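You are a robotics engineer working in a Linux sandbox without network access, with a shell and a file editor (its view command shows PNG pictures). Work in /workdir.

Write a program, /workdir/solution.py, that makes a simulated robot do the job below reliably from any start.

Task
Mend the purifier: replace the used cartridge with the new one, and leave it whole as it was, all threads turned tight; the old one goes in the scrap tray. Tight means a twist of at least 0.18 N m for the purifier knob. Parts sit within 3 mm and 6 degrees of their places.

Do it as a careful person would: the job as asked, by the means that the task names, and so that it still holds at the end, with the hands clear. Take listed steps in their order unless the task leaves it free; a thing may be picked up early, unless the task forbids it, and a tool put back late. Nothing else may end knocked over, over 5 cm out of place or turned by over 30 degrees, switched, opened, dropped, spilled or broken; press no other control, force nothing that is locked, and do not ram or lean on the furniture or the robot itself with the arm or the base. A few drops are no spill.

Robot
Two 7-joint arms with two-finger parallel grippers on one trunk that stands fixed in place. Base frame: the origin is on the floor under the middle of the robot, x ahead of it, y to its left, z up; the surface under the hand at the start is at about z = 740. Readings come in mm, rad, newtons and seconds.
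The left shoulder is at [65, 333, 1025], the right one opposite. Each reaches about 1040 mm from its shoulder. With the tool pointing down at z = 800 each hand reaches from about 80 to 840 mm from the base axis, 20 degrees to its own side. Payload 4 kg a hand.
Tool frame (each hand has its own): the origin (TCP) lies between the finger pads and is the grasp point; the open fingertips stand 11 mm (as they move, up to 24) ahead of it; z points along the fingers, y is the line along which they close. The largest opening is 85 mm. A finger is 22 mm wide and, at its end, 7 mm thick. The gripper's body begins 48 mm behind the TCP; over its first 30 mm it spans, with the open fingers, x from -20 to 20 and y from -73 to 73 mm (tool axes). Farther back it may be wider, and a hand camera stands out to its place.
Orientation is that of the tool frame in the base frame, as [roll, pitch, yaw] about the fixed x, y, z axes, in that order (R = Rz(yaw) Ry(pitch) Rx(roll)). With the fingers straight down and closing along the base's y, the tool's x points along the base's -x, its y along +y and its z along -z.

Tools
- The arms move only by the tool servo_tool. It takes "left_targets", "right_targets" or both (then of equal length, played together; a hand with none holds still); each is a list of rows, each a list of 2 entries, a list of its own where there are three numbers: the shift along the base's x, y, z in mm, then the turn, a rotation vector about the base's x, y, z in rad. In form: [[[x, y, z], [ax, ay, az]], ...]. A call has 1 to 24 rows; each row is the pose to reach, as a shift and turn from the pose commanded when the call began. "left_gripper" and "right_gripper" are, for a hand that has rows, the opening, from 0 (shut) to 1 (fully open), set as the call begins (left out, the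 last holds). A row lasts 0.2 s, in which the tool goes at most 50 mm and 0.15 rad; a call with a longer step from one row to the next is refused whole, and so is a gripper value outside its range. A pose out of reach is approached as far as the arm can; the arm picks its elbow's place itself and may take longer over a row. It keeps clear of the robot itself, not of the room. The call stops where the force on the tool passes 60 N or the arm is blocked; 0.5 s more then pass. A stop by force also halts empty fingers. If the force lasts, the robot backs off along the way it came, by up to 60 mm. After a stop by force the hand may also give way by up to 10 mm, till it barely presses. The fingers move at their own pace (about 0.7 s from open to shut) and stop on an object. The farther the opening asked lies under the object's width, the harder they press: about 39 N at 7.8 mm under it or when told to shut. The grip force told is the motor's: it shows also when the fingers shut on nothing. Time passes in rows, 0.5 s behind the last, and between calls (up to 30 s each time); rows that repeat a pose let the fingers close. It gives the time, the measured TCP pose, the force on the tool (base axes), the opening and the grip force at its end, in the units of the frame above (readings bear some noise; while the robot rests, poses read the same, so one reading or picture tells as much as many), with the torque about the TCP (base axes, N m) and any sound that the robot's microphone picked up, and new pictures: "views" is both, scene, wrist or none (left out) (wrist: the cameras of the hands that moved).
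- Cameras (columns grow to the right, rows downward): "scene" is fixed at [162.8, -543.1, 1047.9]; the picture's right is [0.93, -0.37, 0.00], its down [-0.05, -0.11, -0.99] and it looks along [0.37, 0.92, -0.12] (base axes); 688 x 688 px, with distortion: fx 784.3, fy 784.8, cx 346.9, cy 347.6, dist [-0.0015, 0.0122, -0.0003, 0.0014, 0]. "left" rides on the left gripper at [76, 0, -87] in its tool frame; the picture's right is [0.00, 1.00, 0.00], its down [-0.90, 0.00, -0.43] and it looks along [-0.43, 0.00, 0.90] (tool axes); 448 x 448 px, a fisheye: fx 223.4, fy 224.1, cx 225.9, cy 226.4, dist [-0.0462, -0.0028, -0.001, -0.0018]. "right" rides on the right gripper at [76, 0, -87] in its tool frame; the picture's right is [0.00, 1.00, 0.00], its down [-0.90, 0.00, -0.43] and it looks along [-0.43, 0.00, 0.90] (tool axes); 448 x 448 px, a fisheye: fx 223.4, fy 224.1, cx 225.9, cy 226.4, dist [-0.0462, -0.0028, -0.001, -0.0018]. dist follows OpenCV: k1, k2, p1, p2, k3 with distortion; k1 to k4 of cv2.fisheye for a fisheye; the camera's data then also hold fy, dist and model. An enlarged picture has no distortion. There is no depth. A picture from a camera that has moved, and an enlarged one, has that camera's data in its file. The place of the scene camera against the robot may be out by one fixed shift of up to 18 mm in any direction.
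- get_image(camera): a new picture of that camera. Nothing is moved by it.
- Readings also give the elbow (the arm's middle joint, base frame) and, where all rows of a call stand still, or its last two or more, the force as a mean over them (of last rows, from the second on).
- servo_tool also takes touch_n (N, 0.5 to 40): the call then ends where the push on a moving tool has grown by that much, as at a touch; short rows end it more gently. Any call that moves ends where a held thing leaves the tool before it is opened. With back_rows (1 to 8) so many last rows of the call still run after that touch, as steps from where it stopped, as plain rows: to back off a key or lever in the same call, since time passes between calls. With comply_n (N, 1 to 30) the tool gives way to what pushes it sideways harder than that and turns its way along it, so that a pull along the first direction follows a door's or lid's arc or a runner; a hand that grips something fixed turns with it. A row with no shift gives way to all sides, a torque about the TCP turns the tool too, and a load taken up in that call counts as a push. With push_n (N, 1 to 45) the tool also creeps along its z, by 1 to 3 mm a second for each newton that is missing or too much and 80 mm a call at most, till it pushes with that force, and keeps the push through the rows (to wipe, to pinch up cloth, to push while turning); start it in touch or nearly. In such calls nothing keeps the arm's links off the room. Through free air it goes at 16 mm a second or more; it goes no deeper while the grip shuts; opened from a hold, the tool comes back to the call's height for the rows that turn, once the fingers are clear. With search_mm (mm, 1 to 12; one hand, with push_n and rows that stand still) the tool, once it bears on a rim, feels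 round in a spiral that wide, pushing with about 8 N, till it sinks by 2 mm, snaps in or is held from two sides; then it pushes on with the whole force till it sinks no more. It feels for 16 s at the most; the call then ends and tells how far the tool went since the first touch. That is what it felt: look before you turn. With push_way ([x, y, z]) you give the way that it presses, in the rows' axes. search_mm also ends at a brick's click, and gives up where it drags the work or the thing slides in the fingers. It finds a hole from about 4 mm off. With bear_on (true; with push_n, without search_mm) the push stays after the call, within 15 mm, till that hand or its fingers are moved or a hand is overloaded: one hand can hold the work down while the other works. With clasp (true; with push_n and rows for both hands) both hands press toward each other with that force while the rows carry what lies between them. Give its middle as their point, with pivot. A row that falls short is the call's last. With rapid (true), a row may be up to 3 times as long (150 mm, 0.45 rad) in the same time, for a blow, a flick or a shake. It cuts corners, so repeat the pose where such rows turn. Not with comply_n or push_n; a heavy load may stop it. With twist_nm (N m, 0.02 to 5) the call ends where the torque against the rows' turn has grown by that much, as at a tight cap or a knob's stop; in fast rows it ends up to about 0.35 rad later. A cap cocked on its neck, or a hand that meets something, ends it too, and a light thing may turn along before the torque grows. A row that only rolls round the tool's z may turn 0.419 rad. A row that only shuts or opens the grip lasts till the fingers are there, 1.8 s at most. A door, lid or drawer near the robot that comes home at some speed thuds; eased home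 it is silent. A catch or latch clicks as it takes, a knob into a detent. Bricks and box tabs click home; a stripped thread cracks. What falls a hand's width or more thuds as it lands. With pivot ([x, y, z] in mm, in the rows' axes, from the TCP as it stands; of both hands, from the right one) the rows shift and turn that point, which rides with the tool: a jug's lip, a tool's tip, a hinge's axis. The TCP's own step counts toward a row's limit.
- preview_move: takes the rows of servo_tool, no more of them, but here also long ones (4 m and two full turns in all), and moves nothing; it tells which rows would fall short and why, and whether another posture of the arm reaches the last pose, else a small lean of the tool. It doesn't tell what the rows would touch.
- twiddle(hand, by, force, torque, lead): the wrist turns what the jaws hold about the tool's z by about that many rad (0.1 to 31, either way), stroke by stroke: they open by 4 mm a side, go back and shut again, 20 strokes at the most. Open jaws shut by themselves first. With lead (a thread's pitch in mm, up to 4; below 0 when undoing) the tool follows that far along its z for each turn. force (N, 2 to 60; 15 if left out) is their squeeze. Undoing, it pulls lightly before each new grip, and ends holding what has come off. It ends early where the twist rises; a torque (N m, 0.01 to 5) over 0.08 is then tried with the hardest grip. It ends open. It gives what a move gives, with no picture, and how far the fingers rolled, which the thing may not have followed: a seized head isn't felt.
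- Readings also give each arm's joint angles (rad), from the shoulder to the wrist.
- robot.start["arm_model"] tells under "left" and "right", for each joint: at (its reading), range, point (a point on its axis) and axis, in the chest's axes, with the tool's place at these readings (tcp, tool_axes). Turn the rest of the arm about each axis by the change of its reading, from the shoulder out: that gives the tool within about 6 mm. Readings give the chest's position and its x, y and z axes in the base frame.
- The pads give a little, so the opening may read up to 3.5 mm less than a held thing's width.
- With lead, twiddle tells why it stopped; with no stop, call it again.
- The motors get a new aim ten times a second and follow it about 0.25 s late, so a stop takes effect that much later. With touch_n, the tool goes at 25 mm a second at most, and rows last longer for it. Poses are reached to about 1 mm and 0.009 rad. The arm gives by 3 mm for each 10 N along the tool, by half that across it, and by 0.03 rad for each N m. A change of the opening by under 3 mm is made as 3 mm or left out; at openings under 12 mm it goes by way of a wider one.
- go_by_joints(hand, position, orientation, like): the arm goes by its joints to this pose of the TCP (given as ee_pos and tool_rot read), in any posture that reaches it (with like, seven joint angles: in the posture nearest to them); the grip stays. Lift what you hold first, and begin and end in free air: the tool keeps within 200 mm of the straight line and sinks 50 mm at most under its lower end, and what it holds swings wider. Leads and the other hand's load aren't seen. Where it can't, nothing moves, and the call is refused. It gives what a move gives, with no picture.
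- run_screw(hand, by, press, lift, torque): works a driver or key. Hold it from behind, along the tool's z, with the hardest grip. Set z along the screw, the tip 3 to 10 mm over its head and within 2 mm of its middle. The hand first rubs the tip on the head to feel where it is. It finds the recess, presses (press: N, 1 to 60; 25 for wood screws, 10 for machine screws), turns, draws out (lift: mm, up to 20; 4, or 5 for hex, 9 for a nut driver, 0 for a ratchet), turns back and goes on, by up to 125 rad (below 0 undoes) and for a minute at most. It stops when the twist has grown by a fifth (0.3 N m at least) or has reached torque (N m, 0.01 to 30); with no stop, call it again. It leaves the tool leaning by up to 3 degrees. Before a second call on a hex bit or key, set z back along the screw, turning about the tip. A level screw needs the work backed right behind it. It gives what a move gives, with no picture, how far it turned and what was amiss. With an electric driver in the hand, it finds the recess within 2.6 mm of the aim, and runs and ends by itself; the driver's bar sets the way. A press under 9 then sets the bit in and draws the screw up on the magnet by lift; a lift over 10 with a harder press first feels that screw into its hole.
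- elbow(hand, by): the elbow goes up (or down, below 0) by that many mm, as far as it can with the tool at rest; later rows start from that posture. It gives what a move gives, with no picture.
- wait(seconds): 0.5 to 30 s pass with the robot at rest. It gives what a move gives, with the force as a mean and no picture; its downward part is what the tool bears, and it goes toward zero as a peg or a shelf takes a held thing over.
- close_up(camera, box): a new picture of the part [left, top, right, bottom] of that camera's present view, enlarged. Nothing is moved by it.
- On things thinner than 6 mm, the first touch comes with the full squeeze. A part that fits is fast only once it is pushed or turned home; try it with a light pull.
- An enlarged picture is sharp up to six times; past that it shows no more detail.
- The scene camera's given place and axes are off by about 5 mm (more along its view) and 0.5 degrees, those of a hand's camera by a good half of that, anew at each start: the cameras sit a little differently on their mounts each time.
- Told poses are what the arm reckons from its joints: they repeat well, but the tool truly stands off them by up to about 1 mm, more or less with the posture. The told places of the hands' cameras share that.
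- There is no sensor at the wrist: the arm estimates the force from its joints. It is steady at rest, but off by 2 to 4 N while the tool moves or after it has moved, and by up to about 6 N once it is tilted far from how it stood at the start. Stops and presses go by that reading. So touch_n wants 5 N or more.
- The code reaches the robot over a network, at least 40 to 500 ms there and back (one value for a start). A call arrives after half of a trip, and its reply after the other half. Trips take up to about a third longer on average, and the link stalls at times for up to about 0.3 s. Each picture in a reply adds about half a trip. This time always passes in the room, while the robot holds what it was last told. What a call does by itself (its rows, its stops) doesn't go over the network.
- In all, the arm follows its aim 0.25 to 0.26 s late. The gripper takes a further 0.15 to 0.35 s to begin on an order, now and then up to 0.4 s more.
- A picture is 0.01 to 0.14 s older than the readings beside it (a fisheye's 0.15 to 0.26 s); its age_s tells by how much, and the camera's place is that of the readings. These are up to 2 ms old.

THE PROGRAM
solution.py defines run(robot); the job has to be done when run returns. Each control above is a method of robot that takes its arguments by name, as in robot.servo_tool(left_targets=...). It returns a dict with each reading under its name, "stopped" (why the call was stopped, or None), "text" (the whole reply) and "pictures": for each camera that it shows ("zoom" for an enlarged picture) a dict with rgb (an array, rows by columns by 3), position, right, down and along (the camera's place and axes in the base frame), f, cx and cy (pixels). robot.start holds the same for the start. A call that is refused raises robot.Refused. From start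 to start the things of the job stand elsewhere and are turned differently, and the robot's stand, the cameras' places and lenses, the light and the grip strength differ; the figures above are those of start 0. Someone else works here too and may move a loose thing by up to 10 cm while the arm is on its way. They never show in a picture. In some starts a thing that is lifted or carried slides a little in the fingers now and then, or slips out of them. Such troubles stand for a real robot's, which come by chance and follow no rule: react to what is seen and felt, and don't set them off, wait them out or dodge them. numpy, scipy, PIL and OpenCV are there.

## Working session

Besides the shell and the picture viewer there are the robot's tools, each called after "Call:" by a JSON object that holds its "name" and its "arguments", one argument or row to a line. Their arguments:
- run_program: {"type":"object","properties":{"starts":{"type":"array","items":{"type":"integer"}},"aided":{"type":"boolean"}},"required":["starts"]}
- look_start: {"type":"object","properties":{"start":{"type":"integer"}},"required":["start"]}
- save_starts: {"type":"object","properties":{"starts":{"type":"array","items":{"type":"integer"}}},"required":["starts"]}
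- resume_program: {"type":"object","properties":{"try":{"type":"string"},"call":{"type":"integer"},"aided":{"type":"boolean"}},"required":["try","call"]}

Start 0 reads:
clock: 0.0
left_ee_pos: [438.2, 322.0, 1106.7]
left_tool_rot: [3.137, 0.0, -3.142]
left_force: [0.0, 0.0, 0.0]
left_torque: [0.0, 0.0, 0.0]
left_gripper_width: 85.1
left_gripper_force: 0.1
left_joint angles: [1.026, 0.325, 1.393, 1.524, -0.314, 1.559, -2.78]
left_elbow: [142.0, 216.0, 1422.0]
right_ee_pos: [373.6, -45.1, 1088.3]
right_tool_rot: [-3.142, 0.0, 3.142]
right_force: [0.0, 0.0, 0.0]
right_torque: [0.0, 0.0, 0.0]
right_gripper_width: 85.1
right_gripper_force: 0.0
right_joint angles: [0.618, 0.274, -0.161, 1.403, 0.044, 1.468, 2.365]
right_elbow: [155.2, -269.0, 1430.2]
chest position: [0.1, -0.1, 1024.8]
chest axes: [[1.0, 0.0, 0.0], [0.0, 1.0, 0.0], [0.0, 0.0, 1.0]]
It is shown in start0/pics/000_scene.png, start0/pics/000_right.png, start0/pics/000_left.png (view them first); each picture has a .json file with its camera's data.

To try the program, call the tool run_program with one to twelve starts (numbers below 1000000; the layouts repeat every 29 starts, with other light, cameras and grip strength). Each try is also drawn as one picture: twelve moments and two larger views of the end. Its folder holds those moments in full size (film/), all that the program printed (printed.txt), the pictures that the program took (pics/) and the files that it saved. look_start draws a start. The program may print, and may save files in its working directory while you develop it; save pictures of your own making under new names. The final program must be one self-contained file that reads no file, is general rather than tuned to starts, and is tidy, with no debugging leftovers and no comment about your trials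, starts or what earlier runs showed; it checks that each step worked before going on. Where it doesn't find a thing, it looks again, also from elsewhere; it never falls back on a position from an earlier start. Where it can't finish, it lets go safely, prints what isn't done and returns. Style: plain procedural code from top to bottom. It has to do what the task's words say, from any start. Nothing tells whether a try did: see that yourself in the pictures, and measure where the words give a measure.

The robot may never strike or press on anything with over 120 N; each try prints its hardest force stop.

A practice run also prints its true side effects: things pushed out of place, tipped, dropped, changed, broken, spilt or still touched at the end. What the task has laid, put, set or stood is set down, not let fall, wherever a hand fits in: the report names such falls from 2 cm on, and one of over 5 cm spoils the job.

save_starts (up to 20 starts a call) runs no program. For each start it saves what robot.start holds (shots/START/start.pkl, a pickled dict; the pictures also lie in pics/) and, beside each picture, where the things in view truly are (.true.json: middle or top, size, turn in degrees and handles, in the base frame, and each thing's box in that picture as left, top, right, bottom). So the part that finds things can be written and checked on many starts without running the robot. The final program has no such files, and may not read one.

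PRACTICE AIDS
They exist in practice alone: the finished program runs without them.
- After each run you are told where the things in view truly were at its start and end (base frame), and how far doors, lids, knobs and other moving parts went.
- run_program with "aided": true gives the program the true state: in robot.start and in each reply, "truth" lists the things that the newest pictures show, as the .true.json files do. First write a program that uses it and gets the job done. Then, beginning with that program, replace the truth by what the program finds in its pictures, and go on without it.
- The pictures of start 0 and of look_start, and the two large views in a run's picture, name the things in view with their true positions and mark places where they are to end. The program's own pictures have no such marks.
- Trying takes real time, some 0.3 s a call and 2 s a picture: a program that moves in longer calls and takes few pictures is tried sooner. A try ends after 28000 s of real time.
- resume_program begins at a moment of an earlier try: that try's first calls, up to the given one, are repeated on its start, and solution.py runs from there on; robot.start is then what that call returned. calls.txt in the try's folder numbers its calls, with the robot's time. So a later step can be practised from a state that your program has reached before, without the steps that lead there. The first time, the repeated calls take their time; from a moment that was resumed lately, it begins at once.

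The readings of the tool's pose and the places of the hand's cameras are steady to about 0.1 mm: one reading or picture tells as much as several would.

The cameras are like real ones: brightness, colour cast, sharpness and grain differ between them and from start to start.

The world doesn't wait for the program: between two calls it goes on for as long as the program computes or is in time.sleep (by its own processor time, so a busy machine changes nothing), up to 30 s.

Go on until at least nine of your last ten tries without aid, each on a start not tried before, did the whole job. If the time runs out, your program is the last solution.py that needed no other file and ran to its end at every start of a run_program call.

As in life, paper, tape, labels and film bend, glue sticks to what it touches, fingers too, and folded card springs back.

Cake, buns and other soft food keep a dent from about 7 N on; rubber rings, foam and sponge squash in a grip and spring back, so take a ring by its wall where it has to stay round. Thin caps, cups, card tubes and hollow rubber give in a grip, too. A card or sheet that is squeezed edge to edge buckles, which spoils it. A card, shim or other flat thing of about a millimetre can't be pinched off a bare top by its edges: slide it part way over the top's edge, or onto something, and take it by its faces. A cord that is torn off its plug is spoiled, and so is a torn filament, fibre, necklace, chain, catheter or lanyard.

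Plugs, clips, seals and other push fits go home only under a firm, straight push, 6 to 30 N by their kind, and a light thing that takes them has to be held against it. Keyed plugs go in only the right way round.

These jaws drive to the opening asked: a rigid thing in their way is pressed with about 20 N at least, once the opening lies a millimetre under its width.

```bash
cd /workdir; ls -laR . | head -50; cat start0/pics/*.json; nproc; free -g; python3 -c "import cv2, scipy, numpy; print(cv2.__version__, scipy.__version__, numpy.__version__)"
```

```text
.:
total 16
drwxr-xr-x  4 agent agent 4096 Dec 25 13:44 .
drwxr-xr-x 22 root  root  4096 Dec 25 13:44 ..
drwxr-xr-x  2 agent agent 4096 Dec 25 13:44 pics
drwxr-xr-x  3 agent agent 4096 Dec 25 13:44 start0

./pics:
total 8
drwxr-xr-x 2 agent agent 4096 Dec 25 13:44 .
drwxr-xr-x 4 agent agent 4096 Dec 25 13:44 ..

./start0:
total 12
drwxr-xr-x 3 agent agent 4096 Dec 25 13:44 .
drwxr-xr-x 4 agent agent 4096 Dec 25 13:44 ..
drwxr-xr-x 2 agent agent 4096 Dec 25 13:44 pics

./start0/pics:
total 1196
drwxr-xr-x 2 agent agent   4096 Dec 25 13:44 .
drwxr-xr-x 3 agent agent   4096 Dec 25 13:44 ..
-rw-r--r-- 1 agent agent    271 Jan  1  1970 000_left.json
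-rw-r--r-- 1 agent agent 308934 Jan  1  1970 000_left.png
-rw-r--r-- 1 agent agent    272 Jan  1  1970 000_right.json
-rw-r--r-- 1 agent agent 253273 Jan  1  1970 000_right.png
-rw-r--r-- 1 agent agent    276 Jan  1  1970 000_scene.json
-rw-r--r-- 1 agent agent 637546 Jan  1  1970 000_scene.png
{"position": [361.5, 321.5, 1193.3], "right": [0.0021, 1.0, 0.0031], "down": [0.9028, -0.0032, 0.4301], "along": [0.4301, 0.0019, -0.9029], "f": 223.4, "cx": 225.9, "cy": 226.4, "fy": 224.1, "dist": [-0.0462, -0.0028, -0.001, -0.0018], "model": "fisheye", "age_s": 0.197}{"position": [297.0, -45.1, 1174.5], "right": [0.0006, 1.0, -0.0017], "down": [0.9029, 0.0002, 0.4298], "along": [0.4298, -0.0017, -0.9029], "f": 223.4, "cx": 225.9, "cy": 226.4, "fy": 224.1, "dist": [-0.0462, -0.0028, -0.001, -0.0018], "model": "fisheye", "age_s": 0.244}{"position": [162.8, -543.1, 1047.9], "right": [0.9289, -0.3703, 0.0], "down": [-0.0455, -0.1142, -0.9924], "along": [0.3675, 0.9219, -0.1229], "f": 784.3, "cx": 346.9, "cy": 347.6, "fy": 784.8, "dist": [-0.0015, 0.0122, -0.0003, 0.0014, 0], "model": "radial", "age_s": 0.045}2
               total        used        free      shared  buff/cache   available
Mem:               3           0           3           0           0           3
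Swap:              0           0           0
4.12.0 1.16.1 2.3.5
```

View /workdir/start0/pics/000_scene.png

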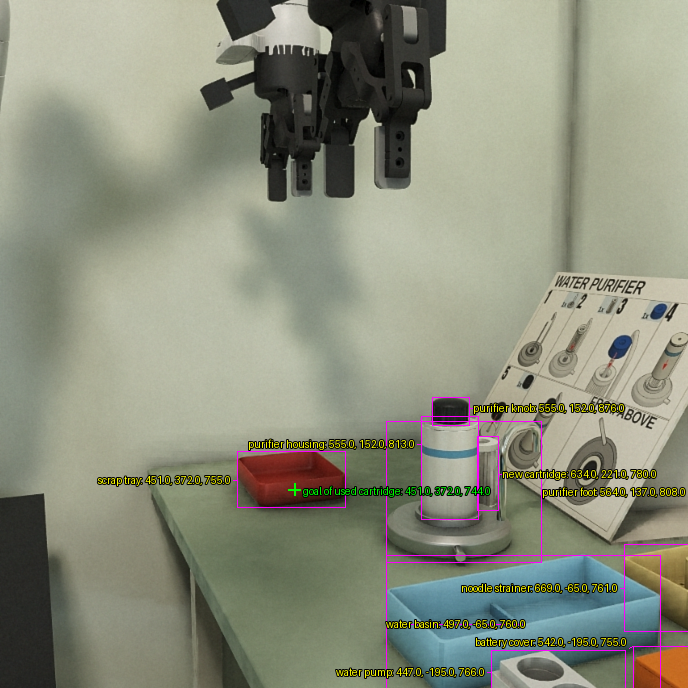

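View /workdir/start0/pics/000_right.png

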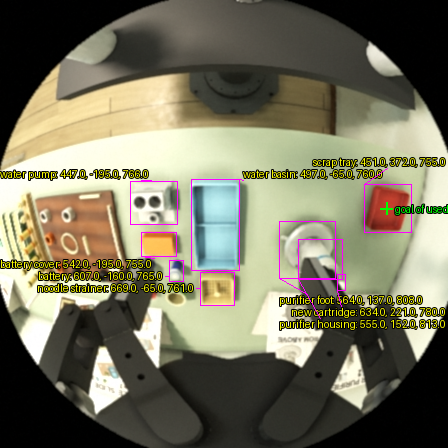

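View /workdir/start0/pics/000_left.png

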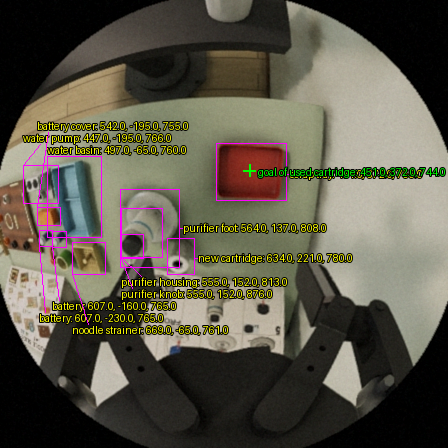

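Call:
{"name": "save_starts", "arguments": {
  "starts": [0,1,2,3,4,5,6,7,8,9,10,11,12,13,14]
}}

```text
shots/0: start.pkl, pics/000_scene.true.json, pics/000_right.true.json, pics/000_left.true.json
shots/1: start.pkl, pics/000_scene.true.json, pics/000_right.true.json, pics/000_left.true.json
shots/2: start.pkl, pics/000_scene.true.json, pics/000_right.true.json, pics/000_left.true.json
shots/3: start.pkl, pics/000_scene.true.json, pics/000_right.true.json, pics/000_left.true.json
shots/4: start.pkl, pics/000_scene.true.json, pics/000_right.true.json, pics/000_left.true.json
shots/5: start.pkl, pics/000_scene.true.json, pics/000_right.true.json, pics/000_left.true.json
shots/6: start.pkl, pics/000_scene.true.json, pics/000_right.true.json, pics/000_left.true.json
shots/7: start.pkl, pics/000_scene.true.json, pics/000_right.true.json, pics/000_left.true.json
shots/8: start.pkl, pics/000_scene.true.json, pics/000_right.true.json, pics/000_left.true.json
shots/9: start.pkl, pics/000_scene.true.json, pics/000_right.true.json, pics/000_left.true.json
shots/10: start.pkl, pics/000_scene.true.json, pics/000_right.true.json, pics/000_left.true.json
shots/11: start.pkl, pics/000_scene.true.json, pics/000_right.true.json, pics/000_left.true.json
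shots/12: start.pkl, pics/000_scene.true.json, pics/000_right.true.json, pics/000_left.true.json
shots/13: start.pkl, pics/000_scene.true.json, pics/000_right.true.json, pics/000_left.true.json
shots/14: start.pkl, pics/000_scene.true.json, pics/000_right.true.json, pics/000_left.true.json
```

Call:
{"name": "look_start", "arguments": {
  "start": 1
}}

```text
clock: 0.0
left_ee_pos: [451.6, 302.7, 1063.6]
left_tool_rot: [3.141, 0.0, -3.14]
left_force: [0.0, 0.0, 0.0]
left_torque: [0.0, 0.0, 0.0]
left_gripper_width: 85.0
left_gripper_force: 0.0
left_joint angles: [0.908, 0.311, 1.138, 1.599, -0.284, 1.415, -2.887]
left_elbow: [150.1, 229.8, 1424.0]
right_ee_pos: [451.9, -85.1, 1128.5]
right_tool_rot: [-3.142, 0.002, -3.141]
right_force: [0.0, 0.0, 0.0]
right_torque: [0.0, 0.0, 0.0]
right_gripper_width: 85.0
right_gripper_force: 0.1
right_joint angles: [0.335, 0.384, -0.365, 1.14, 0.136, 1.639, 2.475]
right_elbow: [209.0, -284.0, 1416.0]
chest position: [-0.2, -0.0, 1024.7]
chest axes: [[1.0, 0.0004, 0.0], [-0.0004, 1.0, 0.0], [0.0, 0.0, 1.0]]
pictures: runs/002_start1/pics/000_scene.png, runs/002_start1/pics/000_right.png, runs/002_start1/pics/000_left.png
```

Call:
{"name": "save_starts", "arguments": {
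  "starts": [15,16,17,18,19,20,21,22,23,24,25,26,27,28]
}}

```text
shots/15: start.pkl, pics/000_scene.true.json, pics/000_right.true.json, pics/000_left.true.json
shots/16: start.pkl, pics/000_scene.true.json, pics/000_right.true.json, pics/000_left.true.json
shots/17: start.pkl, pics/000_scene.true.json, pics/000_right.true.json, pics/000_left.true.json
shots/18: start.pkl, pics/000_scene.true.json, pics/000_right.true.json, pics/000_left.true.json
shots/19: start.pkl, pics/000_scene.true.json, pics/000_right.true.json, pics/000_left.true.json
shots/20: start.pkl, pics/000_scene.true.json, pics/000_right.true.json, pics/000_left.true.json
shots/21: start.pkl, pics/000_scene.true.json, pics/000_right.true.json, pics/000_left.true.json
shots/22: start.pkl, pics/000_scene.true.json, pics/000_right.true.json, pics/000_left.true.json
shots/23: start.pkl, pics/000_scene.true.json, pics/000_right.true.json, pics/000_left.true.json
shots/24: start.pkl, pics/000_scene.true.json, pics/000_right.true.json, pics/000_left.true.json
shots/25: start.pkl, pics/000_scene.true.json, pics/000_right.true.json, pics/000_left.true.json
shots/26: start.pkl, pics/000_scene.true.json, pics/000_right.true.json, pics/000_left.true.json
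shots/27: start.pkl, pics/000_scene.true.json, pics/000_right.true.json, pics/000_left.true.json
shots/28: start.pkl, pics/000_scene.true.json, pics/000_right.true.json, pics/000_left.true.json
```

```bash
cd /workdir; ls -R shots/0; cat shots/0/pics/000_scene.true.json; echo; cat shots/0/pics/000_left.true.json; python3 -c "
import pickle
s=pickle.load(open('shots/0/start.pkl','rb'))
for k,v in s.items():
    if k=='pictures':
        for c,p in v.items(): print(c,{a:(b if a!='rgb' else b.shape) for a,b in p.items()})
    else: print(k,repr(v))
"
```

```text
shots/0:
pics
start.pkl

shots/0/pics:
000_left.json
000_left.png
000_left.true.json
000_right.json
000_right.png
000_right.true.json
000_scene.json
000_scene.png
000_scene.true.json
{"time_s": 0.0, "things": [{"name": "purifier foot", "centre": [564.0, 137.0, 808.0], "size": [146.0, 161.0, 135.0], "yaw": -122.0, "tilt": 0, "foot_top_z": [740.0, 875.0], "box": [386, 421, 541, 562]}, {"name": "new cartridge", "centre": [634.0, 221.0, 780.0], "size": [44.0, 44.0, 80.0], "yaw": -121.0, "tilt": 0, "foot_top_z": [740.0, 820.0], "box": [477, 436, 498, 510]}, {"name": "purifier housing", "centre": [555.0, 152.0, 813.0], "size": [58.0, 58.0, 102.0], "yaw": -122.0, "tilt": 0, "foot_top_z": [762.0, 864.0], "box": [421, 416, 478, 519]}, {"name": "purifier knob", "centre": [555.0, 152.0, 876.0], "size": [37.0, 37.0, 24.0], "yaw": -122.0, "tilt": 0, "foot_top_z": [864.0, 888.0], "box": [432, 397, 469, 425]}, {"name": "scrap tray", "top": [451.0, 372.0, 744.0], "size": [124.0, 104.0], "yaw": -92.0}, {"name": "water basin", "centre": [497.0, -65.0, 760.0], "size": [90.0, 190.0, 40.0], "yaw": -90.0, "tilt": 0, "foot_top_z": [740.0, 780.0], "box": [386, 555, 660, 696]}, {"name": "scrap tray", "centre": [451.0, 372.0, 755.0], "size":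 [130.0, 110.0, 30.0], "yaw": -92.0, "tilt": 0, "foot_top_z": [740.0, 770.0], "box": [237, 451, 345, 507]}, {"name": "water pump", "centre": [447.0, -195.0, 766.0], "size": [82.0, 88.0, 52.0], "yaw": -90.0, "tilt": 0, "foot_top_z": [740.0, 792.0], "box": [491, 650, 625, 696]}, {"name": "battery cover", "centre": [542.0, -195.0, 755.0], "size": [72.0, 42.0, 31.0], "yaw": -90.0, "tilt": 0, "foot_top_z": [740.0, 771.0], "box": [633, 646, 696, 696]}, {"name": "battery", "centre": [607.0, -160.0, 765.0], "size": [26.0, 26.0, 50.0], "yaw": -90.0, "tilt": 0, "foot_top_z": [740.0, 790.0]}, {"name": "battery", "centre": [607.0, -230.0, 765.0], "size": [26.0, 26.0, 50.0], "yaw": -90.0, "tilt": 0, "foot_top_z": [740.0, 790.0]}, {"name": "noodle strainer", "centre": [669.0, -65.0, 761.0], "size": [80.0, 86.0, 42.0], "yaw": -90.0, "tilt": 0, "foot_top_z": [740.0, 782.0], "box": [624, 544, 696, 631]}]}
{"time_s": 0.0, "things": [{"name": "purifier foot", "centre": [564.0, 137.0, 808.0], "size": [146.0, 161.0, 135.0], "yaw": -122.0, "tilt": 0, "foot_top_z": [740.0, 875.0], "box": [120, 189, 179, 267]}, {"name": "new cartridge", "centre": [634.0, 221.0, 780.0], "size": [44.0, 44.0, 80.0], "yaw": -121.0, "tilt": 0, "foot_top_z": [740.0, 820.0], "box": [167, 238, 194, 274]}, {"name": "purifier housing", "centre": [555.0, 152.0, 813.0], "size": [58.0, 58.0, 102.0], "yaw": -122.0, "tilt": 0, "foot_top_z": [762.0, 864.0], "box": [121, 208, 162, 257]}, {"name": "purifier knob", "centre": [555.0, 152.0, 876.0], "size": [37.0, 37.0, 24.0], "yaw": -122.0, "tilt": 0, "foot_top_z": [864.0, 888.0], "box": [121, 234, 143, 258]}, {"name": "scrap tray", "top": [451.0, 372.0, 744.0], "size": [124.0, 104.0], "yaw": -92.0}, {"name": "water basin", "centre": [497.0, -65.0, 760.0], "size": [90.0, 190.0, 40.0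], "yaw": -90.0, "tilt": 0, "foot_top_z": [740.0, 780.0], "box": [47, 156, 101, 237]}, {"name": "scrap tray", "centre": [451.0, 372.0, 755.0], "size": [130.0, 110.0, 30.0], "yaw": -92.0, "tilt": 0, "foot_top_z": [740.0, 770.0], "box": [216, 143, 286, 200]}, {"name": "water pump", "centre": [447.0, -195.0, 766.0], "size": [82.0, 88.0, 52.0], "yaw": -90.0, "tilt": 0, "foot_top_z": [740.0, 792.0], "box": [23, 165, 58, 203]}, {"name": "battery cover", "centre": [542.0, -195.0, 755.0], "size": [72.0, 42.0, 31.0], "yaw": -90.0, "tilt": 0, "foot_top_z": [740.0, 771.0], "box": [37, 207, 60, 225]}, {"name": "battery", "centre": [607.0, -160.0, 765.0], "size": [26.0, 26.0, 50.0], "yaw": -90.0, "tilt": 0, "foot_top_z": [740.0, 790.0], "box": [52, 231, 66, 247]}, {"name": "battery", "centre": [607.0, -230.0, 765.0], "size": [26.0, 26.0, 50.0], "yaw": -90.0, "tilt": 0, "foot_top_z": [740.0, 790.0], "box": [39, 230, 52, 246]}, {"name": "noodle strainer", "centre": [669.0, -65.0, 761.0], "size": [80.0, 86.0, 42.0], "yaw": -90.0, "tilt": 0, "foot_top_z": [740.0, 782.0], "box": [72, 242, 105, 274]}]}stopped None
text 'clock: 0.0\nleft_ee_pos: [438.2, 322.0, 1106.7]\nleft_tool_rot: [3.137, 0.0, -3.142]\nleft_force: [0.0, 0.0, 0.0]\nleft_torque: [0.0, 0.0, 0.0]\nleft_gripper_width: 85.1\nleft_gripper_force: 0.1\nleft_joint angles: [1.026, 0.325, 1.393, 1.524, -0.314, 1.559, -2.78]\nleft_elbow: [142.0, 216.0, 1422.0]\nright_ee_pos: [373.6, -45.1, 1088.3]\nright_tool_rot: [-3.142, 0.0, 3.142]\nright_force: [0.0, 0.0, 0.0]\nright_torque: [0.0, 0.0, 0.0]\nright_gripper_width: 85.1\nright_gripper_force: 0.0\nright_joint angles: [0.618, 0.274, -0.161, 1.403, 0.044, 1.468, 2.365]\nright_elbow: [155.2, -269.0, 1430.2]\nchest position: [0.1, -0.1, 1024.8]\nchest axes: [[1.0, 0.0, 0.0], [0.0, 1.0, 0.0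], [0.0, 0.0, 1.0]]'
clock 0.0
left_ee_pos [438.2, 322.0, 1106.7]
left_tool_rot [3.137, 0.0, -3.142]
left_force [0.0, 0.0, 0.0]
left_torque [0.0, 0.0, 0.0]
left_gripper_width 85.1
left_gripper_force 0.1
left_joint angles [1.026, 0.325, 1.393, 1.524, -0.314, 1.559, -2.78]
left_elbow [142.0, 216.0, 1422.0]
right_ee_pos [373.6, -45.1, 1088.3]
right_tool_rot [-3.142, 0.0, 3.142]
right_force [0.0, 0.0, 0.0]
right_torque [0.0, 0.0, 0.0]
right_gripper_width 85.1
right_gripper_force 0.0
right_joint angles [0.618, 0.274, -0.161, 1.403, 0.044, 1.468, 2.365]
right_elbow [155.2, -269.0, 1430.2]
chest position [0.1, -0.1, 1024.8]
chest axes [[1.0, 0.0, 0.0], [0.0, 1.0, 0.0], [0.0, 0.0, 1.0]]
scene {'position': array([ 162.8, -543.1, 1047.9]), 'right': array([ 0.9289, -0.3703,  0.    ]), 'down': array([-0.0455, -0.1142, -0.9924]), 'along': array([ 0.3675,  0.9219, -0.1229]), 'f': 784.3, 'cx': 346.9, 'cy': 347.6, 'fy': 784.8, 'dist': array([-0.0015,  0.0122, -0.0003,  0.0014,  0.    ]), 'model': 'radial', 'age_s': 0.045, 'rgb': (688, 688, 3)}
right {'position': array([ 297. ,  -45.1, 1174.5]), 'right': array([ 6.0e-04,  1.0e+00, -1.7e-03]), 'down': array([9.029e-01, 2.000e-04, 4.298e-01]), 'along': array([ 0.4298, -0.0017, -0.9029]), 'f': 223.4, 'cx': 225.9, 'cy': 226.4, 'fy': 224.1, 'dist': array([-0.0462, -0.0028, -0.001 , -0.0018]), 'model': 'fisheye', 'age_s': 0.244, 'rgb': (448, 448, 3)}
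left {'position': array([ 361.5,  321.5, 1193.3]), 'right': array([0.0021, 1.    , 0.0031]), 'down': array([ 0.9028, -0.0032,  0.4301]), 'along': array([ 0.4301,  0.0019, -0.9029]), 'f': 223.4, 'cx': 225.9, 'cy': 226.4, 'fy': 224.1, 'dist': array([-0.0462, -0.0028, -0.001 , -0.0018]), 'model': 'fisheye', 'age_s': 0.197, 'rgb': (448, 448, 3)}
arm_model {'left': {'at': [1.0266, 0.32411, 1.3933, 1.5228, -0.31486, 1.55771, -2.78013], 'range': [[-3.05433, 3.05433], [-2.19911, 2.19911], [-3.05433, 3.05433], [0.03491, 2.53073], [-3.05433, 3.05433], [-2.04204, 2.04204], [-3.05433, 3.05433]], 'point': [[60.0, 330.0, -128.4], [64.6, 332.8, 0.0], [104.7, 278.8, 199.4], [141.5, 215.8, 396.9], [338.7, 283.6, 392.6], [437.8, 320.9, 391.5], [438.0, 321.4, 224.0]], 'axis': [[0.0, 0.0, -1.0], [0.8556, 0.5177, 0.0], [0.1649, -0.2724, 0.9479], [-0.3319, 0.8897, 0.3134], [0.9356, 0.3528, -0.0107], [-0.3528, 0.9357, 0.0039], [0.0008, 0.0045, -1.0]], 'slides': [False, False, False, False, False, False, False], 'tcp': [438.1, 322.1, 82.0], 'tool_axes': [[-1.0, 0.0009, -0.0008], [0.0009, 1.0, 0.0045], [0.0008, 0.0045, -1.0]]}, 'right': {'at': [0.61785, 0.27419, -0.16074, 1.40377, 0.04381, 1.46712, 2.36475], 'range': [[-3.05433, 3.05433], [-2.19911, 2.19911], [-3.05433, 3.05433], [0.03491, 2.53073], [-3.05433, 3.05433], [-2.04204, 2.04204], [-3.05433, 3.05433]], 'point': [[60.0, -330.0, -128.4], [63.1, -334.4, 0.0], [113.2, -306.6, 202.5], [155.2, -269.0, 405.3], [298.6, -119.1, 384.0], [373.6, -45.1, 373.0], [373.5, -45.0, 205.6]], 'axis': [[0.0, 0.0, 1.0], [-0.5793, 0.8151, 0.0], [-0.2207, -0.1568, -0.9627], [-0.6974, 0.7154, 0.0433], [-0.7091, -0.6975, 0.1035], [-0.7013, 0.7129, -0.0003], [-0.0001, 0.0003, 1.0]], 'slides': [False, False, False, False, False, False, False], 'tcp': [373.5, -45.0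, 63.5], 'tool_axes': [[-1.0, -0.0003, -0.0001], [-0.0003, 1.0, -0.0003], [0.0001, -0.0003, -1.0]]}}
```

View /workdir/runs/002_start1/pics/000_scene.png

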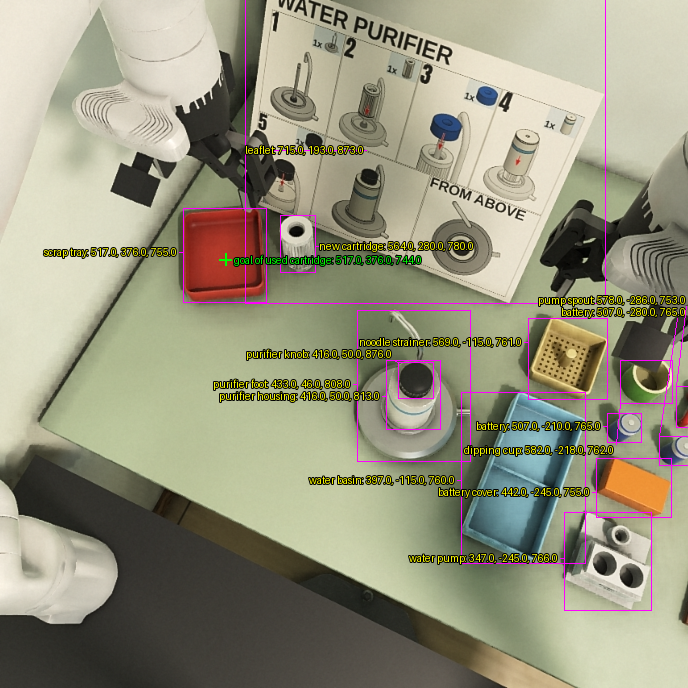

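```bash
cd /workdir; mkdir -p dev; cat > dev/summ.py <<'E'
import json,pickle,numpy as np,cv2
def truth(s):
    T={}
    for c in ('scene','left','right'):
        for t in json.load(open(f'shots/{s}/pics/000_{c}.true.json'))['things']:
            if 'centre' in t: T.setdefault(t['name'],t)
    return T
if __name__=='__main__':
  for s in range(29):
    T=truth(s); S=pickle.load(open(f'shots/{s}/start.pkl','rb'))
    print(s,'L',S['left_ee_pos'],'R',S['right_ee_pos'],'cam',S['pictures']['scene']['position'],S['pictures']['scene']['f'],S['pictures']['scene']['rgb'].shape)
    for n in T:
        if any(k in n for k in('purifier','cartridge','scrap','leaflet')): print('    ',n,T[n]['centre'],T[n]['size'],T[n]['yaw'],T[n]['foot_top_z'])
    print('     others:',[(n,T[n]['centre'][:2],T[n]['foot_top_z'][1]) for n in T if not any(k in n for k in('purifier','cartridge','scrap','leaflet'))][:4])
  for c,n,sz in (('scene',4,480),('left',4,448)):
    for b in range(0,29,12):
        ims=[cv2.resize(cv2.imread(f'shots/{s}/pics/000_{c}.png'),(sz,sz),interpolation=cv2.INTER_AREA) for s in range(b,min(b+12,29))]
        for i,im in enumerate(ims): cv2.putText(im,str(b+i),(5,25),0,0.8,(0,0,255),2)
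        while len(ims)%n: ims.append(ims[0]*0)
        cv2.imwrite(f'dev/m_{c}_{b}.png',np.vstack([np.hstack(ims[i:i+n]) for i in range(0,len(ims),n)]))
E
python3 dev/summ.py
```

```text
0 L [438.2, 322.0, 1106.7] R [373.6, -45.1, 1088.3] cam [ 162.8 -543.1 1047.9] 784.3 (688, 688, 3)
     purifier foot [564.0, 137.0, 808.0] [146.0, 161.0, 135.0] -122.0 [740.0, 875.0]
     new cartridge [634.0, 221.0, 780.0] [44.0, 44.0, 80.0] -121.0 [740.0, 820.0]
     purifier housing [555.0, 152.0, 813.0] [58.0, 58.0, 102.0] -122.0 [762.0, 864.0]
     purifier knob [555.0, 152.0, 876.0] [37.0, 37.0, 24.0] -122.0 [864.0, 888.0]
     scrap tray [451.0, 372.0, 755.0] [130.0, 110.0, 30.0] -92.0 [740.0, 770.0]
     others: [('water basin', [497.0, -65.0], 780.0), ('water pump', [447.0, -195.0], 792.0), ('battery cover', [542.0, -195.0], 771.0), ('battery', [607.0, -160.0], 790.0)]
1 L [451.6, 302.7, 1063.6] R [451.9, -85.1, 1128.5] cam [ 146.3   19.4 1641.5] 700.9 (688, 688, 3)
     purifier foot [433.0, 46.0, 808.0] [146.0, 161.0, 135.0] -78.0 [740.0, 875.0]
     new cartridge [564.0, 280.0, 780.0] [44.0, 44.0, 80.0] -88.0 [740.0, 820.0]
     purifier housing [416.0, 50.0, 813.0] [58.0, 58.0, 102.0] -78.0 [762.0, 864.0]
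     purifier knob [416.0, 50.0, 876.0] [37.0, 37.0, 24.0] -78.0 [864.0, 888.0]
     scrap tray [517.0, 376.0, 755.0] [130.0, 110.0, 30.0] 31.0 [740.0, 770.0]
     leaflet [715.0, 193.0, 873.0] [420.0, 193.0, 265.0] -89.0 [740.0, 1005.0]
     others: [('water basin', [397.0, -115.0], 780.0), ('battery', [507.0, -210.0], 790.0), ('noodle strainer', [569.0, -115.0], 782.0), ('battery cover', [442.0, -245.0], 771.0)]
2 L [472.3, 412.6, 1041.5] R [374.6, -37.3, 1064.0] cam [ 174.4   78.2 1656.2] 732.4 (688, 688, 3)
     purifier foot [449.0, 67.0, 808.0] [146.0, 161.0, 135.0] -139.0 [740.0, 875.0]
     new cartridge [598.0, 251.0, 780.0] [44.0, 44.0, 80.0] -100.0 [740.0, 820.0]
     purifier housing [445.0, 85.0, 813.0] [58.0, 58.0, 102.0] -139.0 [762.0, 864.0]
     purifier knob [445.0, 85.0, 876.0] [37.0, 37.0, 24.0] -139.0 [864.0, 888.0]
     scrap tray [440.0, 375.0, 755.0] [130.0, 110.0, 30.0] -18.0 [740.0, 770.0]
     leaflet [751.0, 133.0, 873.0] [420.0, 193.0, 265.0] -87.0 [740.0, 1005.0]
     others: [('water basin', [397.0, -115.0], 780.0), ('battery', [507.0, -210.0], 790.0), ('water pump', [347.0, -245.0], 792.0), ('battery cover', [442.0, -245.0], 771.0)]
3 L [463.6, 422.3, 1117.3] R [374.5, -35.5, 1058.0] cam [ 264.4   14.3 1642.8] 642.7 (688, 688, 3)
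     purifier foot [492.0, 92.0, 808.0] [146.0, 161.0, 135.0] -122.0 [740.0, 875.0]
     new cartridge [555.0, 211.0, 780.0] [44.0, 44.0, 80.0] -108.0 [740.0, 820.0]
     purifier housing [483.0, 107.0, 813.0] [58.0, 58.0, 102.0] -122.0 [762.0, 864.0]
     purifier knob [483.0, 107.0, 876.0] [37.0, 37.0, 24.0] -122.0 [864.0, 888.0]
     scrap tray [465.0, 377.0, 755.0] [130.0, 110.0, 30.0] -71.0 [740.0, 770.0]
     others: [('water basin', [497.0, -115.0], 780.0), ('water pump', [447.0, -245.0], 792.0), ('battery cover', [542.0, -245.0], 771.0), ('battery', [607.0, -210.0], 790.0)]
4 L [503.3, 305.4, 1041.8] R [373.5, -43.1, 1062.0] cam [ 277.   120.1 1666.7] 779.7 (688, 688, 3)
     purifier foot [695.0, 92.0, 808.0] [146.0, 161.0, 135.0] -95.0 [740.0, 875.0]
     new cartridge [696.0, 339.0, 780.0] [44.0, 44.0, 80.0] -86.0 [740.0, 820.0]
     purifier housing [680.0, 101.0, 813.0] [58.0, 58.0, 102.0] -95.0 [762.0, 864.0]
     purifier knob [680.0, 101.0, 876.0] [37.0, 37.0, 24.0] -95.0 [864.0, 888.0]
     scrap tray [545.0, 388.0, 755.0] [130.0, 110.0, 30.0] -12.0 [740.0, 770.0]
     others: [('water basin', [547.0, -65.0], 780.0), ('water pump', [497.0, -195.0], 792.0), ('battery cover', [592.0, -195.0], 771.0), ('battery', [657.0, -160.0], 790.0)]
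5 L [498.3, 399.3, 1096.1] R [373.5, -44.5, 1124.3] cam [ 318.1   55.2 1707.4] 799.5 (688, 688, 3)
     purifier foot [507.0, 63.0, 808.0] [146.0, 161.0, 135.0] -115.0 [740.0, 875.0]
     new cartridge [627.0, 210.0, 780.0] [44.0, 44.0, 80.0] -83.0 [740.0, 820.0]
     purifier housing [496.0, 76.0, 813.0] [58.0, 58.0, 102.0] -115.0 [762.0, 864.0]
     purifier knob [496.0, 76.0, 876.0] [37.0, 37.0, 24.0] -115.0 [864.0, 888.0]
     scrap tray [457.0, 274.0, 755.0] [130.0, 110.0, 30.0] -51.0 [740.0, 770.0]
     leaflet [803.0, 255.0, 873.0] [420.0, 193.0, 265.0] -89.0 [740.0, 1005.0]
     others: [('water basin', [547.0, -115.0], 780.0), ('water pump', [497.0, -245.0], 792.0)]
6 L [419.8, 345.7, 1128.8] R [374.9, -32.8, 1120.4] cam [ 159.1   89.8 1698.4] 881.0 (688, 688, 3)
     purifier foot [484.0, 31.0, 808.0] [146.0, 161.0, 135.0] -95.0 [740.0, 875.0]
     new cartridge [527.0, 290.0, 780.0] [44.0, 44.0, 80.0] -90.0 [740.0, 820.0]
     purifier housing [469.0, 40.0, 813.0] [58.0, 58.0, 102.0] -95.0 [762.0, 864.0]
     purifier knob [469.0, 40.0, 876.0] [37.0, 37.0, 24.0] -95.0 [864.0, 888.0]
     scrap tray [384.0, 284.0, 755.0] [130.0, 110.0, 30.0] 129.0 [740.0, 770.0]
     others: [('water basin', [397.0, -115.0], 780.0), ('battery', [507.0, -210.0], 790.0), ('water pump', [347.0, -245.0], 792.0), ('battery cover', [442.0, -245.0], 771.0)]
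7 L [432.4, 435.3, 1117.3] R [375.7, 2.3, 1117.6] cam [ 327.3  210.5 1705.7] 800.5 (688, 688, 3)
     purifier foot [572.0, 161.0, 808.0] [146.0, 161.0, 135.0] -45.0 [740.0, 875.0]
     new cartridge [718.0, 382.0, 780.0] [44.0, 44.0, 80.0] -95.0 [740.0, 820.0]
     purifier housing [556.0, 155.0, 813.0] [58.0, 58.0, 102.0] -45.0 [762.0, 864.0]
     purifier knob [556.0, 155.0, 876.0] [37.0, 37.0, 24.0] -45.0 [864.0, 888.0]
     others: [('water basin', [547.0, -15.0], 780.0), ('water pump', [497.0, -145.0], 792.0), ('battery cover', [592.0, -145.0], 771.0)]
8 L [492.1, 387.7, 1077.5] R [455.5, -62.7, 1092.4] cam [ 420.3  242.7 1697.9] 744.5 (688, 688, 3)
     purifier foot [626.0, 101.0, 808.0] [146.0, 161.0, 135.0] -123.0 [740.0, 875.0]
     new cartridge [699.0, 241.0, 780.0] [44.0, 44.0, 80.0] -119.0 [740.0, 820.0]
     purifier housing [618.0, 116.0, 813.0] [58.0, 58.0, 102.0] -123.0 [762.0, 864.0]
     purifier knob [618.0, 116.0, 876.0] [37.0, 37.0, 24.0] -123.0 [864.0, 888.0]
     scrap tray [573.0, 346.0, 755.0] [130.0, 110.0, 30.0] 143.0 [740.0, 770.0]
     others: [('water basin', [597.0, -115.0], 780.0), ('water pump', [547.0, -245.0], 792.0), ('battery cover', [642.0, -245.0], 771.0), ('battery', [707.0, -210.0], 790.0)]
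9 L [442.2, 444.1, 1068.8] R [376.6, -1.3, 1059.1] cam [ 274.5  121.9 1648.9] 730.3 (688, 688, 3)
     purifier foot [470.0, 113.0, 808.0] [146.0, 161.0, 135.0] -108.0 [740.0, 875.0]
     new cartridge [617.0, 217.0, 780.0] [44.0, 44.0, 80.0] -111.0 [740.0, 820.0]
     purifier housing [458.0, 125.0, 813.0] [58.0, 58.0, 102.0] -108.0 [762.0, 864.0]
     purifier knob [458.0, 125.0, 876.0] [37.0, 37.0, 24.0] -108.0 [864.0, 888.0]
     scrap tray [430.0, 354.0, 755.0] [130.0, 110.0, 30.0] -64.0 [740.0, 770.0]
     others: [('water basin', [447.0, -65.0], 780.0), ('water pump', [397.0, -195.0], 792.0), ('battery cover', [492.0, -195.0], 771.0), ('battery', [557.0, -160.0], 790.0)]
10 L [492.5, 388.9, 1124.1] R [372.7, -51.7, 1041.3] cam [ 404.5   86.9 1674.9] 769.9 (688, 688, 3)
     purifier foot [602.0, 101.0, 808.0] [146.0, 161.0, 135.0] -123.0 [740.0, 875.0]
     new cartridge [730.0, 190.0, 780.0] [44.0, 44.0, 80.0] -108.0 [740.0, 820.0]
     purifier housing [593.0, 116.0, 813.0] [58.0, 58.0, 102.0] -123.0 [762.0, 864.0]
     purifier knob [593.0, 116.0, 876.0] [37.0, 37.0, 24.0] -123.0 [864.0, 888.0]
     scrap tray [592.0, 371.0, 755.0] [130.0, 110.0, 30.0] -82.0 [740.0, 770.0]
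     others: [('water basin', [547.0, -115.0], 780.0), ('water pump', [497.0, -245.0], 792.0), ('battery cover', [592.0, -245.0], 771.0), ('battery', [657.0, -210.0], 790.0)]
11 L [416.5, 350.0, 1112.2] R [374.4, -32.5, 1128.7] cam [ 372.3  136.6 1722.1] 902.9 (688, 688, 3)
     purifier foot [626.0, 182.0, 808.0] [146.0, 161.0, 135.0] -89.0 [740.0, 875.0]
     new cartridge [617.0, 307.0, 780.0] [44.0, 44.0, 80.0] -77.0 [740.0, 820.0]
     purifier housing [610.0, 190.0, 813.0] [58.0, 58.0, 102.0] -89.0 [762.0, 864.0]
     purifier knob [610.0, 190.0, 876.0] [37.0, 37.0, 24.0] -89.0 [864.0, 888.0]
     scrap tray [588.0, 431.0, 755.0] [130.0, 110.0, 30.0] -100.0 [740.0, 770.0]
     others: [('water pump', [547.0, -145.0], 792.0), ('water basin', [597.0, -15.0], 780.0)]
12 L [460.4, 288.0, 1038.1] R [449.0, -99.5, 1081.6] cam [ 456.9  -32.3 1694.7] 713.1 (688, 688, 3)
     purifier foot [578.0, 82.0, 808.0] [146.0, 161.0, 135.0] -108.0 [740.0, 875.0]
     new cartridge [715.0, 279.0, 780.0] [44.0, 44.0, 80.0] -98.0 [740.0, 820.0]
     purifier housing [566.0, 94.0, 813.0] [58.0, 58.0, 102.0] -108.0 [762.0, 864.0]
     purifier knob [566.0, 94.0, 876.0] [37.0, 37.0, 24.0] -108.0 [864.0, 888.0]
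     scrap tray [574.0, 281.0, 755.0] [130.0, 110.0, 30.0] 141.0 [740.0, 770.0]
     others: [('water basin', [597.0, -115.0], 780.0), ('water pump', [547.0, -245.0], 792.0), ('battery cover', [642.0, -245.0], 771.0), ('battery', [707.0, -210.0], 790.0)]
13 L [385.5, 382.9, 1132.7] R [370.8, -63.2, 1144.5] cam [ 174.3  -28.  2014.7] 919.3 (688, 688, 3)
     purifier foot [503.0, 92.0, 808.0] [146.0, 161.0, 135.0] -139.0 [740.0, 875.0]
     new cartridge [687.0, 273.0, 780.0] [44.0, 44.0, 80.0] -105.0 [740.0, 820.0]
     purifier housing [499.0, 109.0, 813.0] [58.0, 58.0, 102.0] -139.0 [762.0, 864.0]
     purifier knob [499.0, 109.0, 876.0] [37.0, 37.0, 24.0] -139.0 [864.0, 888.0]
     scrap tray [522.0, 348.0, 755.0] [130.0, 110.0, 30.0] 129.0 [740.0, 770.0]
     others: [('water basin', [497.0, -115.0], 780.0), ('water pump', [447.0, -245.0], 792.0)]
14 L [408.2, 476.1, 1145.0] R [375.4, -22.5, 1135.4] cam [ 271.3  238.6 1709. ] 816.3 (688, 688, 3)
     purifier foot [559.0, 178.0, 808.0] [146.0, 161.0, 135.0] -121.0 [740.0, 875.0]
     new cartridge [736.0, 382.0, 780.0] [44.0, 44.0, 80.0] -104.0 [740.0, 820.0]
     purifier housing [550.0, 193.0, 813.0] [58.0, 58.0, 102.0] -121.0 [762.0, 864.0]
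     purifier knob [550.0, 193.0, 876.0] [37.0, 37.0, 24.0] -121.0 [864.0, 888.0]
     others: [('water pump', [547.0, -145.0], 792.0), ('water basin', [597.0, -15.0], 780.0)]
15 L [422.3, 341.3, 1143.9] R [375.0, -28.4, 1061.0] cam [ 253.9  118.6 1720.8] 734.2 (688, 688, 3)
     purifier foot [432.0, 84.0, 808.0] [146.0, 161.0, 135.0] -127.0 [740.0, 875.0]
     new cartridge [613.0, 226.0, 780.0] [44.0, 44.0, 80.0] -88.0 [740.0, 820.0]
     purifier housing [425.0, 99.0, 813.0] [58.0, 58.0, 102.0] -127.0 [762.0, 864.0]
     purifier knob [425.0, 99.0, 876.0] [37.0, 37.0, 24.0] -127.0 [864.0, 888.0]
     scrap tray [455.0, 340.0, 755.0] [130.0, 110.0, 30.0] -77.0 [740.0, 770.0]
     others: [('water basin', [497.0, -115.0], 780.0), ('water pump', [447.0, -245.0], 792.0), ('battery cover', [542.0, -245.0], 771.0), ('battery', [607.0, -210.0], 790.0)]
16 L [527.8, 379.8, 1044.4] R [452.0, -84.9, 1123.5] cam [ 308.1   83.9 1669. ] 807.8 (688, 688, 3)
     purifier foot [577.0, 61.0, 808.0] [146.0, 161.0, 135.0] -101.0 [740.0, 875.0]
     new cartridge [718.0, 325.0, 780.0] [44.0, 44.0, 80.0] -87.0 [740.0, 820.0]
     purifier housing [564.0, 72.0, 813.0] [58.0, 58.0, 102.0] -101.0 [762.0, 864.0]
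     purifier knob [564.0, 72.0, 876.0] [37.0, 37.0, 24.0] -101.0 [864.0, 888.0]
     scrap tray [518.0, 347.0, 755.0] [130.0, 110.0, 30.0] -68.0 [740.0, 770.0]
     leaflet [858.0, 210.0, 873.0] [420.0, 193.0, 265.0] -89.0 [740.0, 1005.0]
     others: [('water basin', [547.0, -115.0], 780.0), ('water pump', [497.0, -245.0], 792.0), ('battery cover', [592.0, -245.0], 771.0), ('battery', [657.0, -210.0], 790.0)]
17 L [447.2, 308.2, 1091.4] R [454.4, -73.0, 1122.6] cam [ 410.6   15.  1700.3] 722.2 (688, 688, 3)
     purifier foot [508.0, 91.0, 808.0] [146.0, 161.0, 135.0] -136.0 [740.0, 875.0]
     new cartridge [750.0, 226.0, 780.0] [44.0, 44.0, 80.0] -110.0 [740.0, 820.0]
     purifier housing [503.0, 107.0, 813.0] [58.0, 58.0, 102.0] -136.0 [762.0, 864.0]
     purifier knob [503.0, 107.0, 876.0] [37.0, 37.0, 24.0] -136.0 [864.0, 888.0]
     scrap tray [703.0, 382.0, 755.0] [130.0, 110.0, 30.0] 86.0 [740.0, 770.0]
     others: [('water basin', [547.0, -115.0], 780.0), ('water pump', [497.0, -245.0], 792.0), ('battery cover', [592.0, -245.0], 771.0), ('battery', [657.0, -210.0], 790.0)]
18 L [454.6, 432.1, 1058.8] R [373.0, -45.9, 1085.1] cam [ 357.7  274.5 1674. ] 694.2 (688, 688, 3)
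     purifier foot [660.0, 175.0, 808.0] [146.0, 161.0, 135.0] -96.0 [740.0, 875.0]
     new cartridge [685.0, 332.0, 780.0] [44.0, 44.0, 80.0] -102.0 [740.0, 820.0]
     purifier housing [645.0, 185.0, 813.0] [58.0, 58.0, 102.0] -96.0 [762.0, 864.0]
     purifier knob [645.0, 185.0, 876.0] [37.0, 37.0, 24.0] -96.0 [864.0, 888.0]
     scrap tray [546.0, 352.0, 755.0] [130.0, 110.0, 30.0] -106.0 [740.0, 770.0]
     others: [('water pump', [547.0, -195.0], 792.0), ('water basin', [597.0, -65.0], 780.0), ('battery cover', [642.0, -195.0], 771.0)]
19 L [424.0, 405.3, 1142.4] R [375.1, -28.1, 1090.3] cam [ 303.6  188.6 1721.8] 688.5 (688, 688, 3)
     purifier foot [561.0, 115.0, 808.0] [146.0, 161.0, 135.0] -94.0 [740.0, 875.0]
     new cartridge [644.0, 317.0, 780.0] [44.0, 44.0, 80.0] -68.0 [740.0, 820.0]
     purifier housing [546.0, 124.0, 813.0] [58.0, 58.0, 102.0] -94.0 [762.0, 864.0]
     purifier knob [546.0, 124.0, 876.0] [37.0, 37.0, 24.0] -94.0 [864.0, 888.0]
     scrap tray [417.0, 291.0, 755.0] [130.0, 110.0, 30.0] -90.0 [740.0, 770.0]
     others: [('water basin', [497.0, -115.0], 780.0), ('water pump', [447.0, -245.0], 792.0), ('battery cover', [542.0, -245.0], 771.0), ('battery', [607.0, -210.0], 790.0)]
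20 L [390.9, 242.5, 1134.1] R [374.2, -37.4, 1116.4] cam [ 224.6   30.1 1651.3] 827.4 (688, 688, 3)
     purifier foot [513.0, 70.0, 808.0] [146.0, 161.0, 135.0] -75.0 [740.0, 875.0]
     new cartridge [596.0, 303.0, 780.0] [44.0, 44.0, 80.0] -98.0 [740.0, 820.0]
     purifier housing [496.0, 74.0, 813.0] [58.0, 58.0, 102.0] -75.0 [762.0, 864.0]
     purifier knob [496.0, 74.0, 876.0] [37.0, 37.0, 24.0] -75.0 [864.0, 888.0]
     scrap tray [462.0, 258.0, 755.0] [130.0, 110.0, 30.0] -77.0 [740.0, 770.0]
     others: [('water basin', [447.0, -115.0], 780.0), ('water pump', [397.0, -245.0], 792.0), ('battery cover', [492.0, -245.0], 771.0), ('battery', [557.0, -210.0], 790.0)]
21 L [422.8, 463.6, 1122.5] R [376.1, -5.9, 1117.7] cam [ 321.3  137.3 1691.6] 748.3 (688, 688, 3)
     purifier foot [655.0, 247.0, 808.0] [146.0, 161.0, 135.0] -77.0 [740.0, 875.0]
     new cartridge [681.0, 402.0, 780.0] [44.0, 44.0, 80.0] -73.0 [740.0, 820.0]
     purifier housing [638.0, 252.0, 813.0] [58.0, 58.0, 102.0] -77.0 [762.0, 864.0]
     purifier knob [638.0, 252.0, 876.0] [37.0, 37.0, 24.0] -77.0 [864.0, 888.0]
     scrap tray [572.0, 473.0, 755.0] [130.0, 110.0, 30.0] -90.0 [740.0, 770.0]
     others: [('water pump', [497.0, -145.0], 792.0), ('water basin', [547.0, -15.0], 780.0), ('battery cover', [592.0, -145.0], 771.0)]
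22 L [478.0, 378.1, 1064.3] R [450.2, -94.7, 1099.7] cam [ 370.     7.1 1689.2] 722.2 (688, 688, 3)
     purifier foot [495.0, 59.0, 808.0] [146.0, 161.0, 135.0] -116.0 [740.0, 875.0]
     new cartridge [686.0, 264.0, 780.0] [44.0, 44.0, 80.0] -98.0 [740.0, 820.0]
     purifier housing [484.0, 73.0, 813.0] [58.0, 58.0, 102.0] -116.0 [762.0, 864.0]
     purifier knob [484.0, 73.0, 876.0] [37.0, 37.0, 24.0] -116.0 [864.0, 888.0]
     scrap tray [615.0, 372.0, 755.0] [130.0, 110.0, 30.0] 0.0 [740.0, 770.0]
     others: [('water basin', [547.0, -115.0], 780.0), ('water pump', [497.0, -245.0], 792.0), ('battery cover', [592.0, -245.0], 771.0), ('battery', [657.0, -210.0], 790.0)]
23 L [418.6, 466.5, 1145.2] R [375.6, 17.0, 1115.9] cam [  93.1  178.9 1659. ] 827.6 (688, 688, 3)
     purifier foot [380.0, 131.0, 808.0] [146.0, 161.0, 135.0] -141.0 [740.0, 875.0]
     new cartridge [530.0, 332.0, 780.0] [44.0, 44.0, 80.0] -96.0 [740.0, 820.0]
     purifier housing [377.0, 149.0, 813.0] [58.0, 58.0, 102.0] -141.0 [762.0, 864.0]
     purifier knob [377.0, 149.0, 876.0] [37.0, 37.0, 24.0] -141.0 [864.0, 888.0]
     scrap tray [516.0, 445.0, 755.0] [130.0, 110.0, 30.0] -79.0 [740.0, 770.0]
     others: [('water basin', [397.0, -65.0], 780.0), ('battery', [507.0, -160.0], 790.0), ('water pump', [347.0, -195.0], 792.0), ('battery cover', [442.0, -195.0], 771.0)]
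24 L [386.0, 382.2, 1144.8] R [454.8, -69.2, 1110.2] cam [ 163.6  187.7 1692.8] 752.5 (688, 688, 3)
     purifier foot [388.0, 60.0, 808.0] [146.0, 161.0, 135.0] -114.0 [740.0, 875.0]
     new cartridge [496.0, 249.0, 780.0] [44.0, 44.0, 80.0] -101.0 [740.0, 820.0]
     purifier housing [377.0, 74.0, 813.0] [58.0, 58.0, 102.0] -114.0 [762.0, 864.0]
     purifier knob [377.0, 74.0, 876.0] [37.0, 37.0, 24.0] -114.0 [864.0, 888.0]
     scrap tray [472.0, 392.0, 755.0] [130.0, 110.0, 30.0] -177.0 [740.0, 770.0]
     others: [('water basin', [397.0, -115.0], 780.0), ('battery', [507.0, -210.0], 790.0), ('noodle strainer', [569.0, -115.0], 782.0), ('battery cover', [442.0, -245.0], 771.0)]
25 L [402.5, 366.0, 1144.1] R [454.5, -70.7, 1125.4] cam [ -28.8 -318.6 1462.8] 916.1 (688, 688, 3)
     purifier foot [458.0, 80.0, 808.0] [146.0, 161.0, 135.0] -95.0 [740.0, 875.0]
     new cartridge [573.0, 236.0, 780.0] [44.0, 44.0, 80.0] -90.0 [740.0, 820.0]
     purifier housing [443.0, 89.0, 813.0] [58.0, 58.0, 102.0] -95.0 [762.0, 864.0]
     purifier knob [443.0, 89.0, 876.0] [37.0, 37.0, 24.0] -95.0 [864.0, 888.0]
     scrap tray [348.0, 386.0, 755.0] [130.0, 110.0, 30.0] -59.0 [740.0, 770.0]
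     others: [('water basin', [447.0, -65.0], 780.0), ('battery', [557.0, -160.0], 790.0), ('battery cover', [492.0, -195.0], 771.0), ('water pump', [397.0, -195.0], 792.0)]
26 L [426.2, 337.2, 1128.7] R [375.0, -28.0, 1089.3] cam [ 268.4   84.7 1715.2] 818.9 (688, 688, 3)
     purifier foot [587.0, 75.0, 808.0] [146.0, 161.0, 135.0] -90.0 [740.0, 875.0]
     new cartridge [626.0, 279.0, 780.0] [44.0, 44.0, 80.0] -94.0 [740.0, 820.0]
     purifier housing [571.0, 83.0, 813.0] [58.0, 58.0, 102.0] -90.0 [762.0, 864.0]
     purifier knob [571.0, 83.0, 876.0] [37.0, 37.0, 24.0] -90.0 [864.0, 888.0]
     scrap tray [411.0, 332.0, 755.0] [130.0, 110.0, 30.0] -97.0 [740.0, 770.0]
     others: [('water basin', [497.0, -115.0], 780.0), ('water pump', [447.0, -245.0], 792.0), ('battery cover', [542.0, -245.0], 771.0), ('battery', [607.0, -210.0], 790.0)]
27 L [434.4, 452.0, 1116.8] R [374.8, -38.2, 1115.1] cam [ 362.2  240.5 1720.6] 919.3 (688, 688, 3)
     purifier foot [652.0, 185.0, 808.0] [146.0, 161.0, 135.0] -124.0 [740.0, 875.0]
     new cartridge [805.0, 353.0, 780.0] [44.0, 44.0, 80.0] -108.0 [740.0, 820.0]
     purifier housing [644.0, 201.0, 813.0] [58.0, 58.0, 102.0] -124.0 [762.0, 864.0]
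     purifier knob [644.0, 201.0, 876.0] [37.0, 37.0, 24.0] -124.0 [864.0, 888.0]
     scrap tray [686.0, 413.0, 755.0] [130.0, 110.0, 30.0] -77.0 [740.0, 770.0]
     others: [('water pump', [547.0, -145.0], 792.0), ('water basin', [597.0, -15.0], 780.0)]
28 L [419.5, 465.5, 1141.2] R [375.7, -17.5, 1056.1] cam [ 324.7  122.5 1721.3] 756.2 (688, 688, 3)
     purifier foot [583.0, 151.0, 808.0] [146.0, 161.0, 135.0] -82.0 [740.0, 875.0]
     new cartridge [554.0, 375.0, 780.0] [44.0, 44.0, 80.0] -87.0 [740.0, 820.0]
     purifier housing [567.0, 157.0, 813.0] [58.0, 58.0, 102.0] -82.0 [762.0, 864.0]
     purifier knob [567.0, 157.0, 876.0] [37.0, 37.0, 24.0] -82.0 [864.0, 888.0]
     scrap tray [453.0, 415.0, 755.0] [130.0, 110.0, 30.0] 19.0 [740.0, 770.0]
     others: [('water basin', [447.0, -15.0], 780.0), ('water pump', [397.0, -145.0], 792.0), ('battery cover', [492.0, -145.0], 771.0), ('battery', [557.0, -110.0], 790.0)]
```

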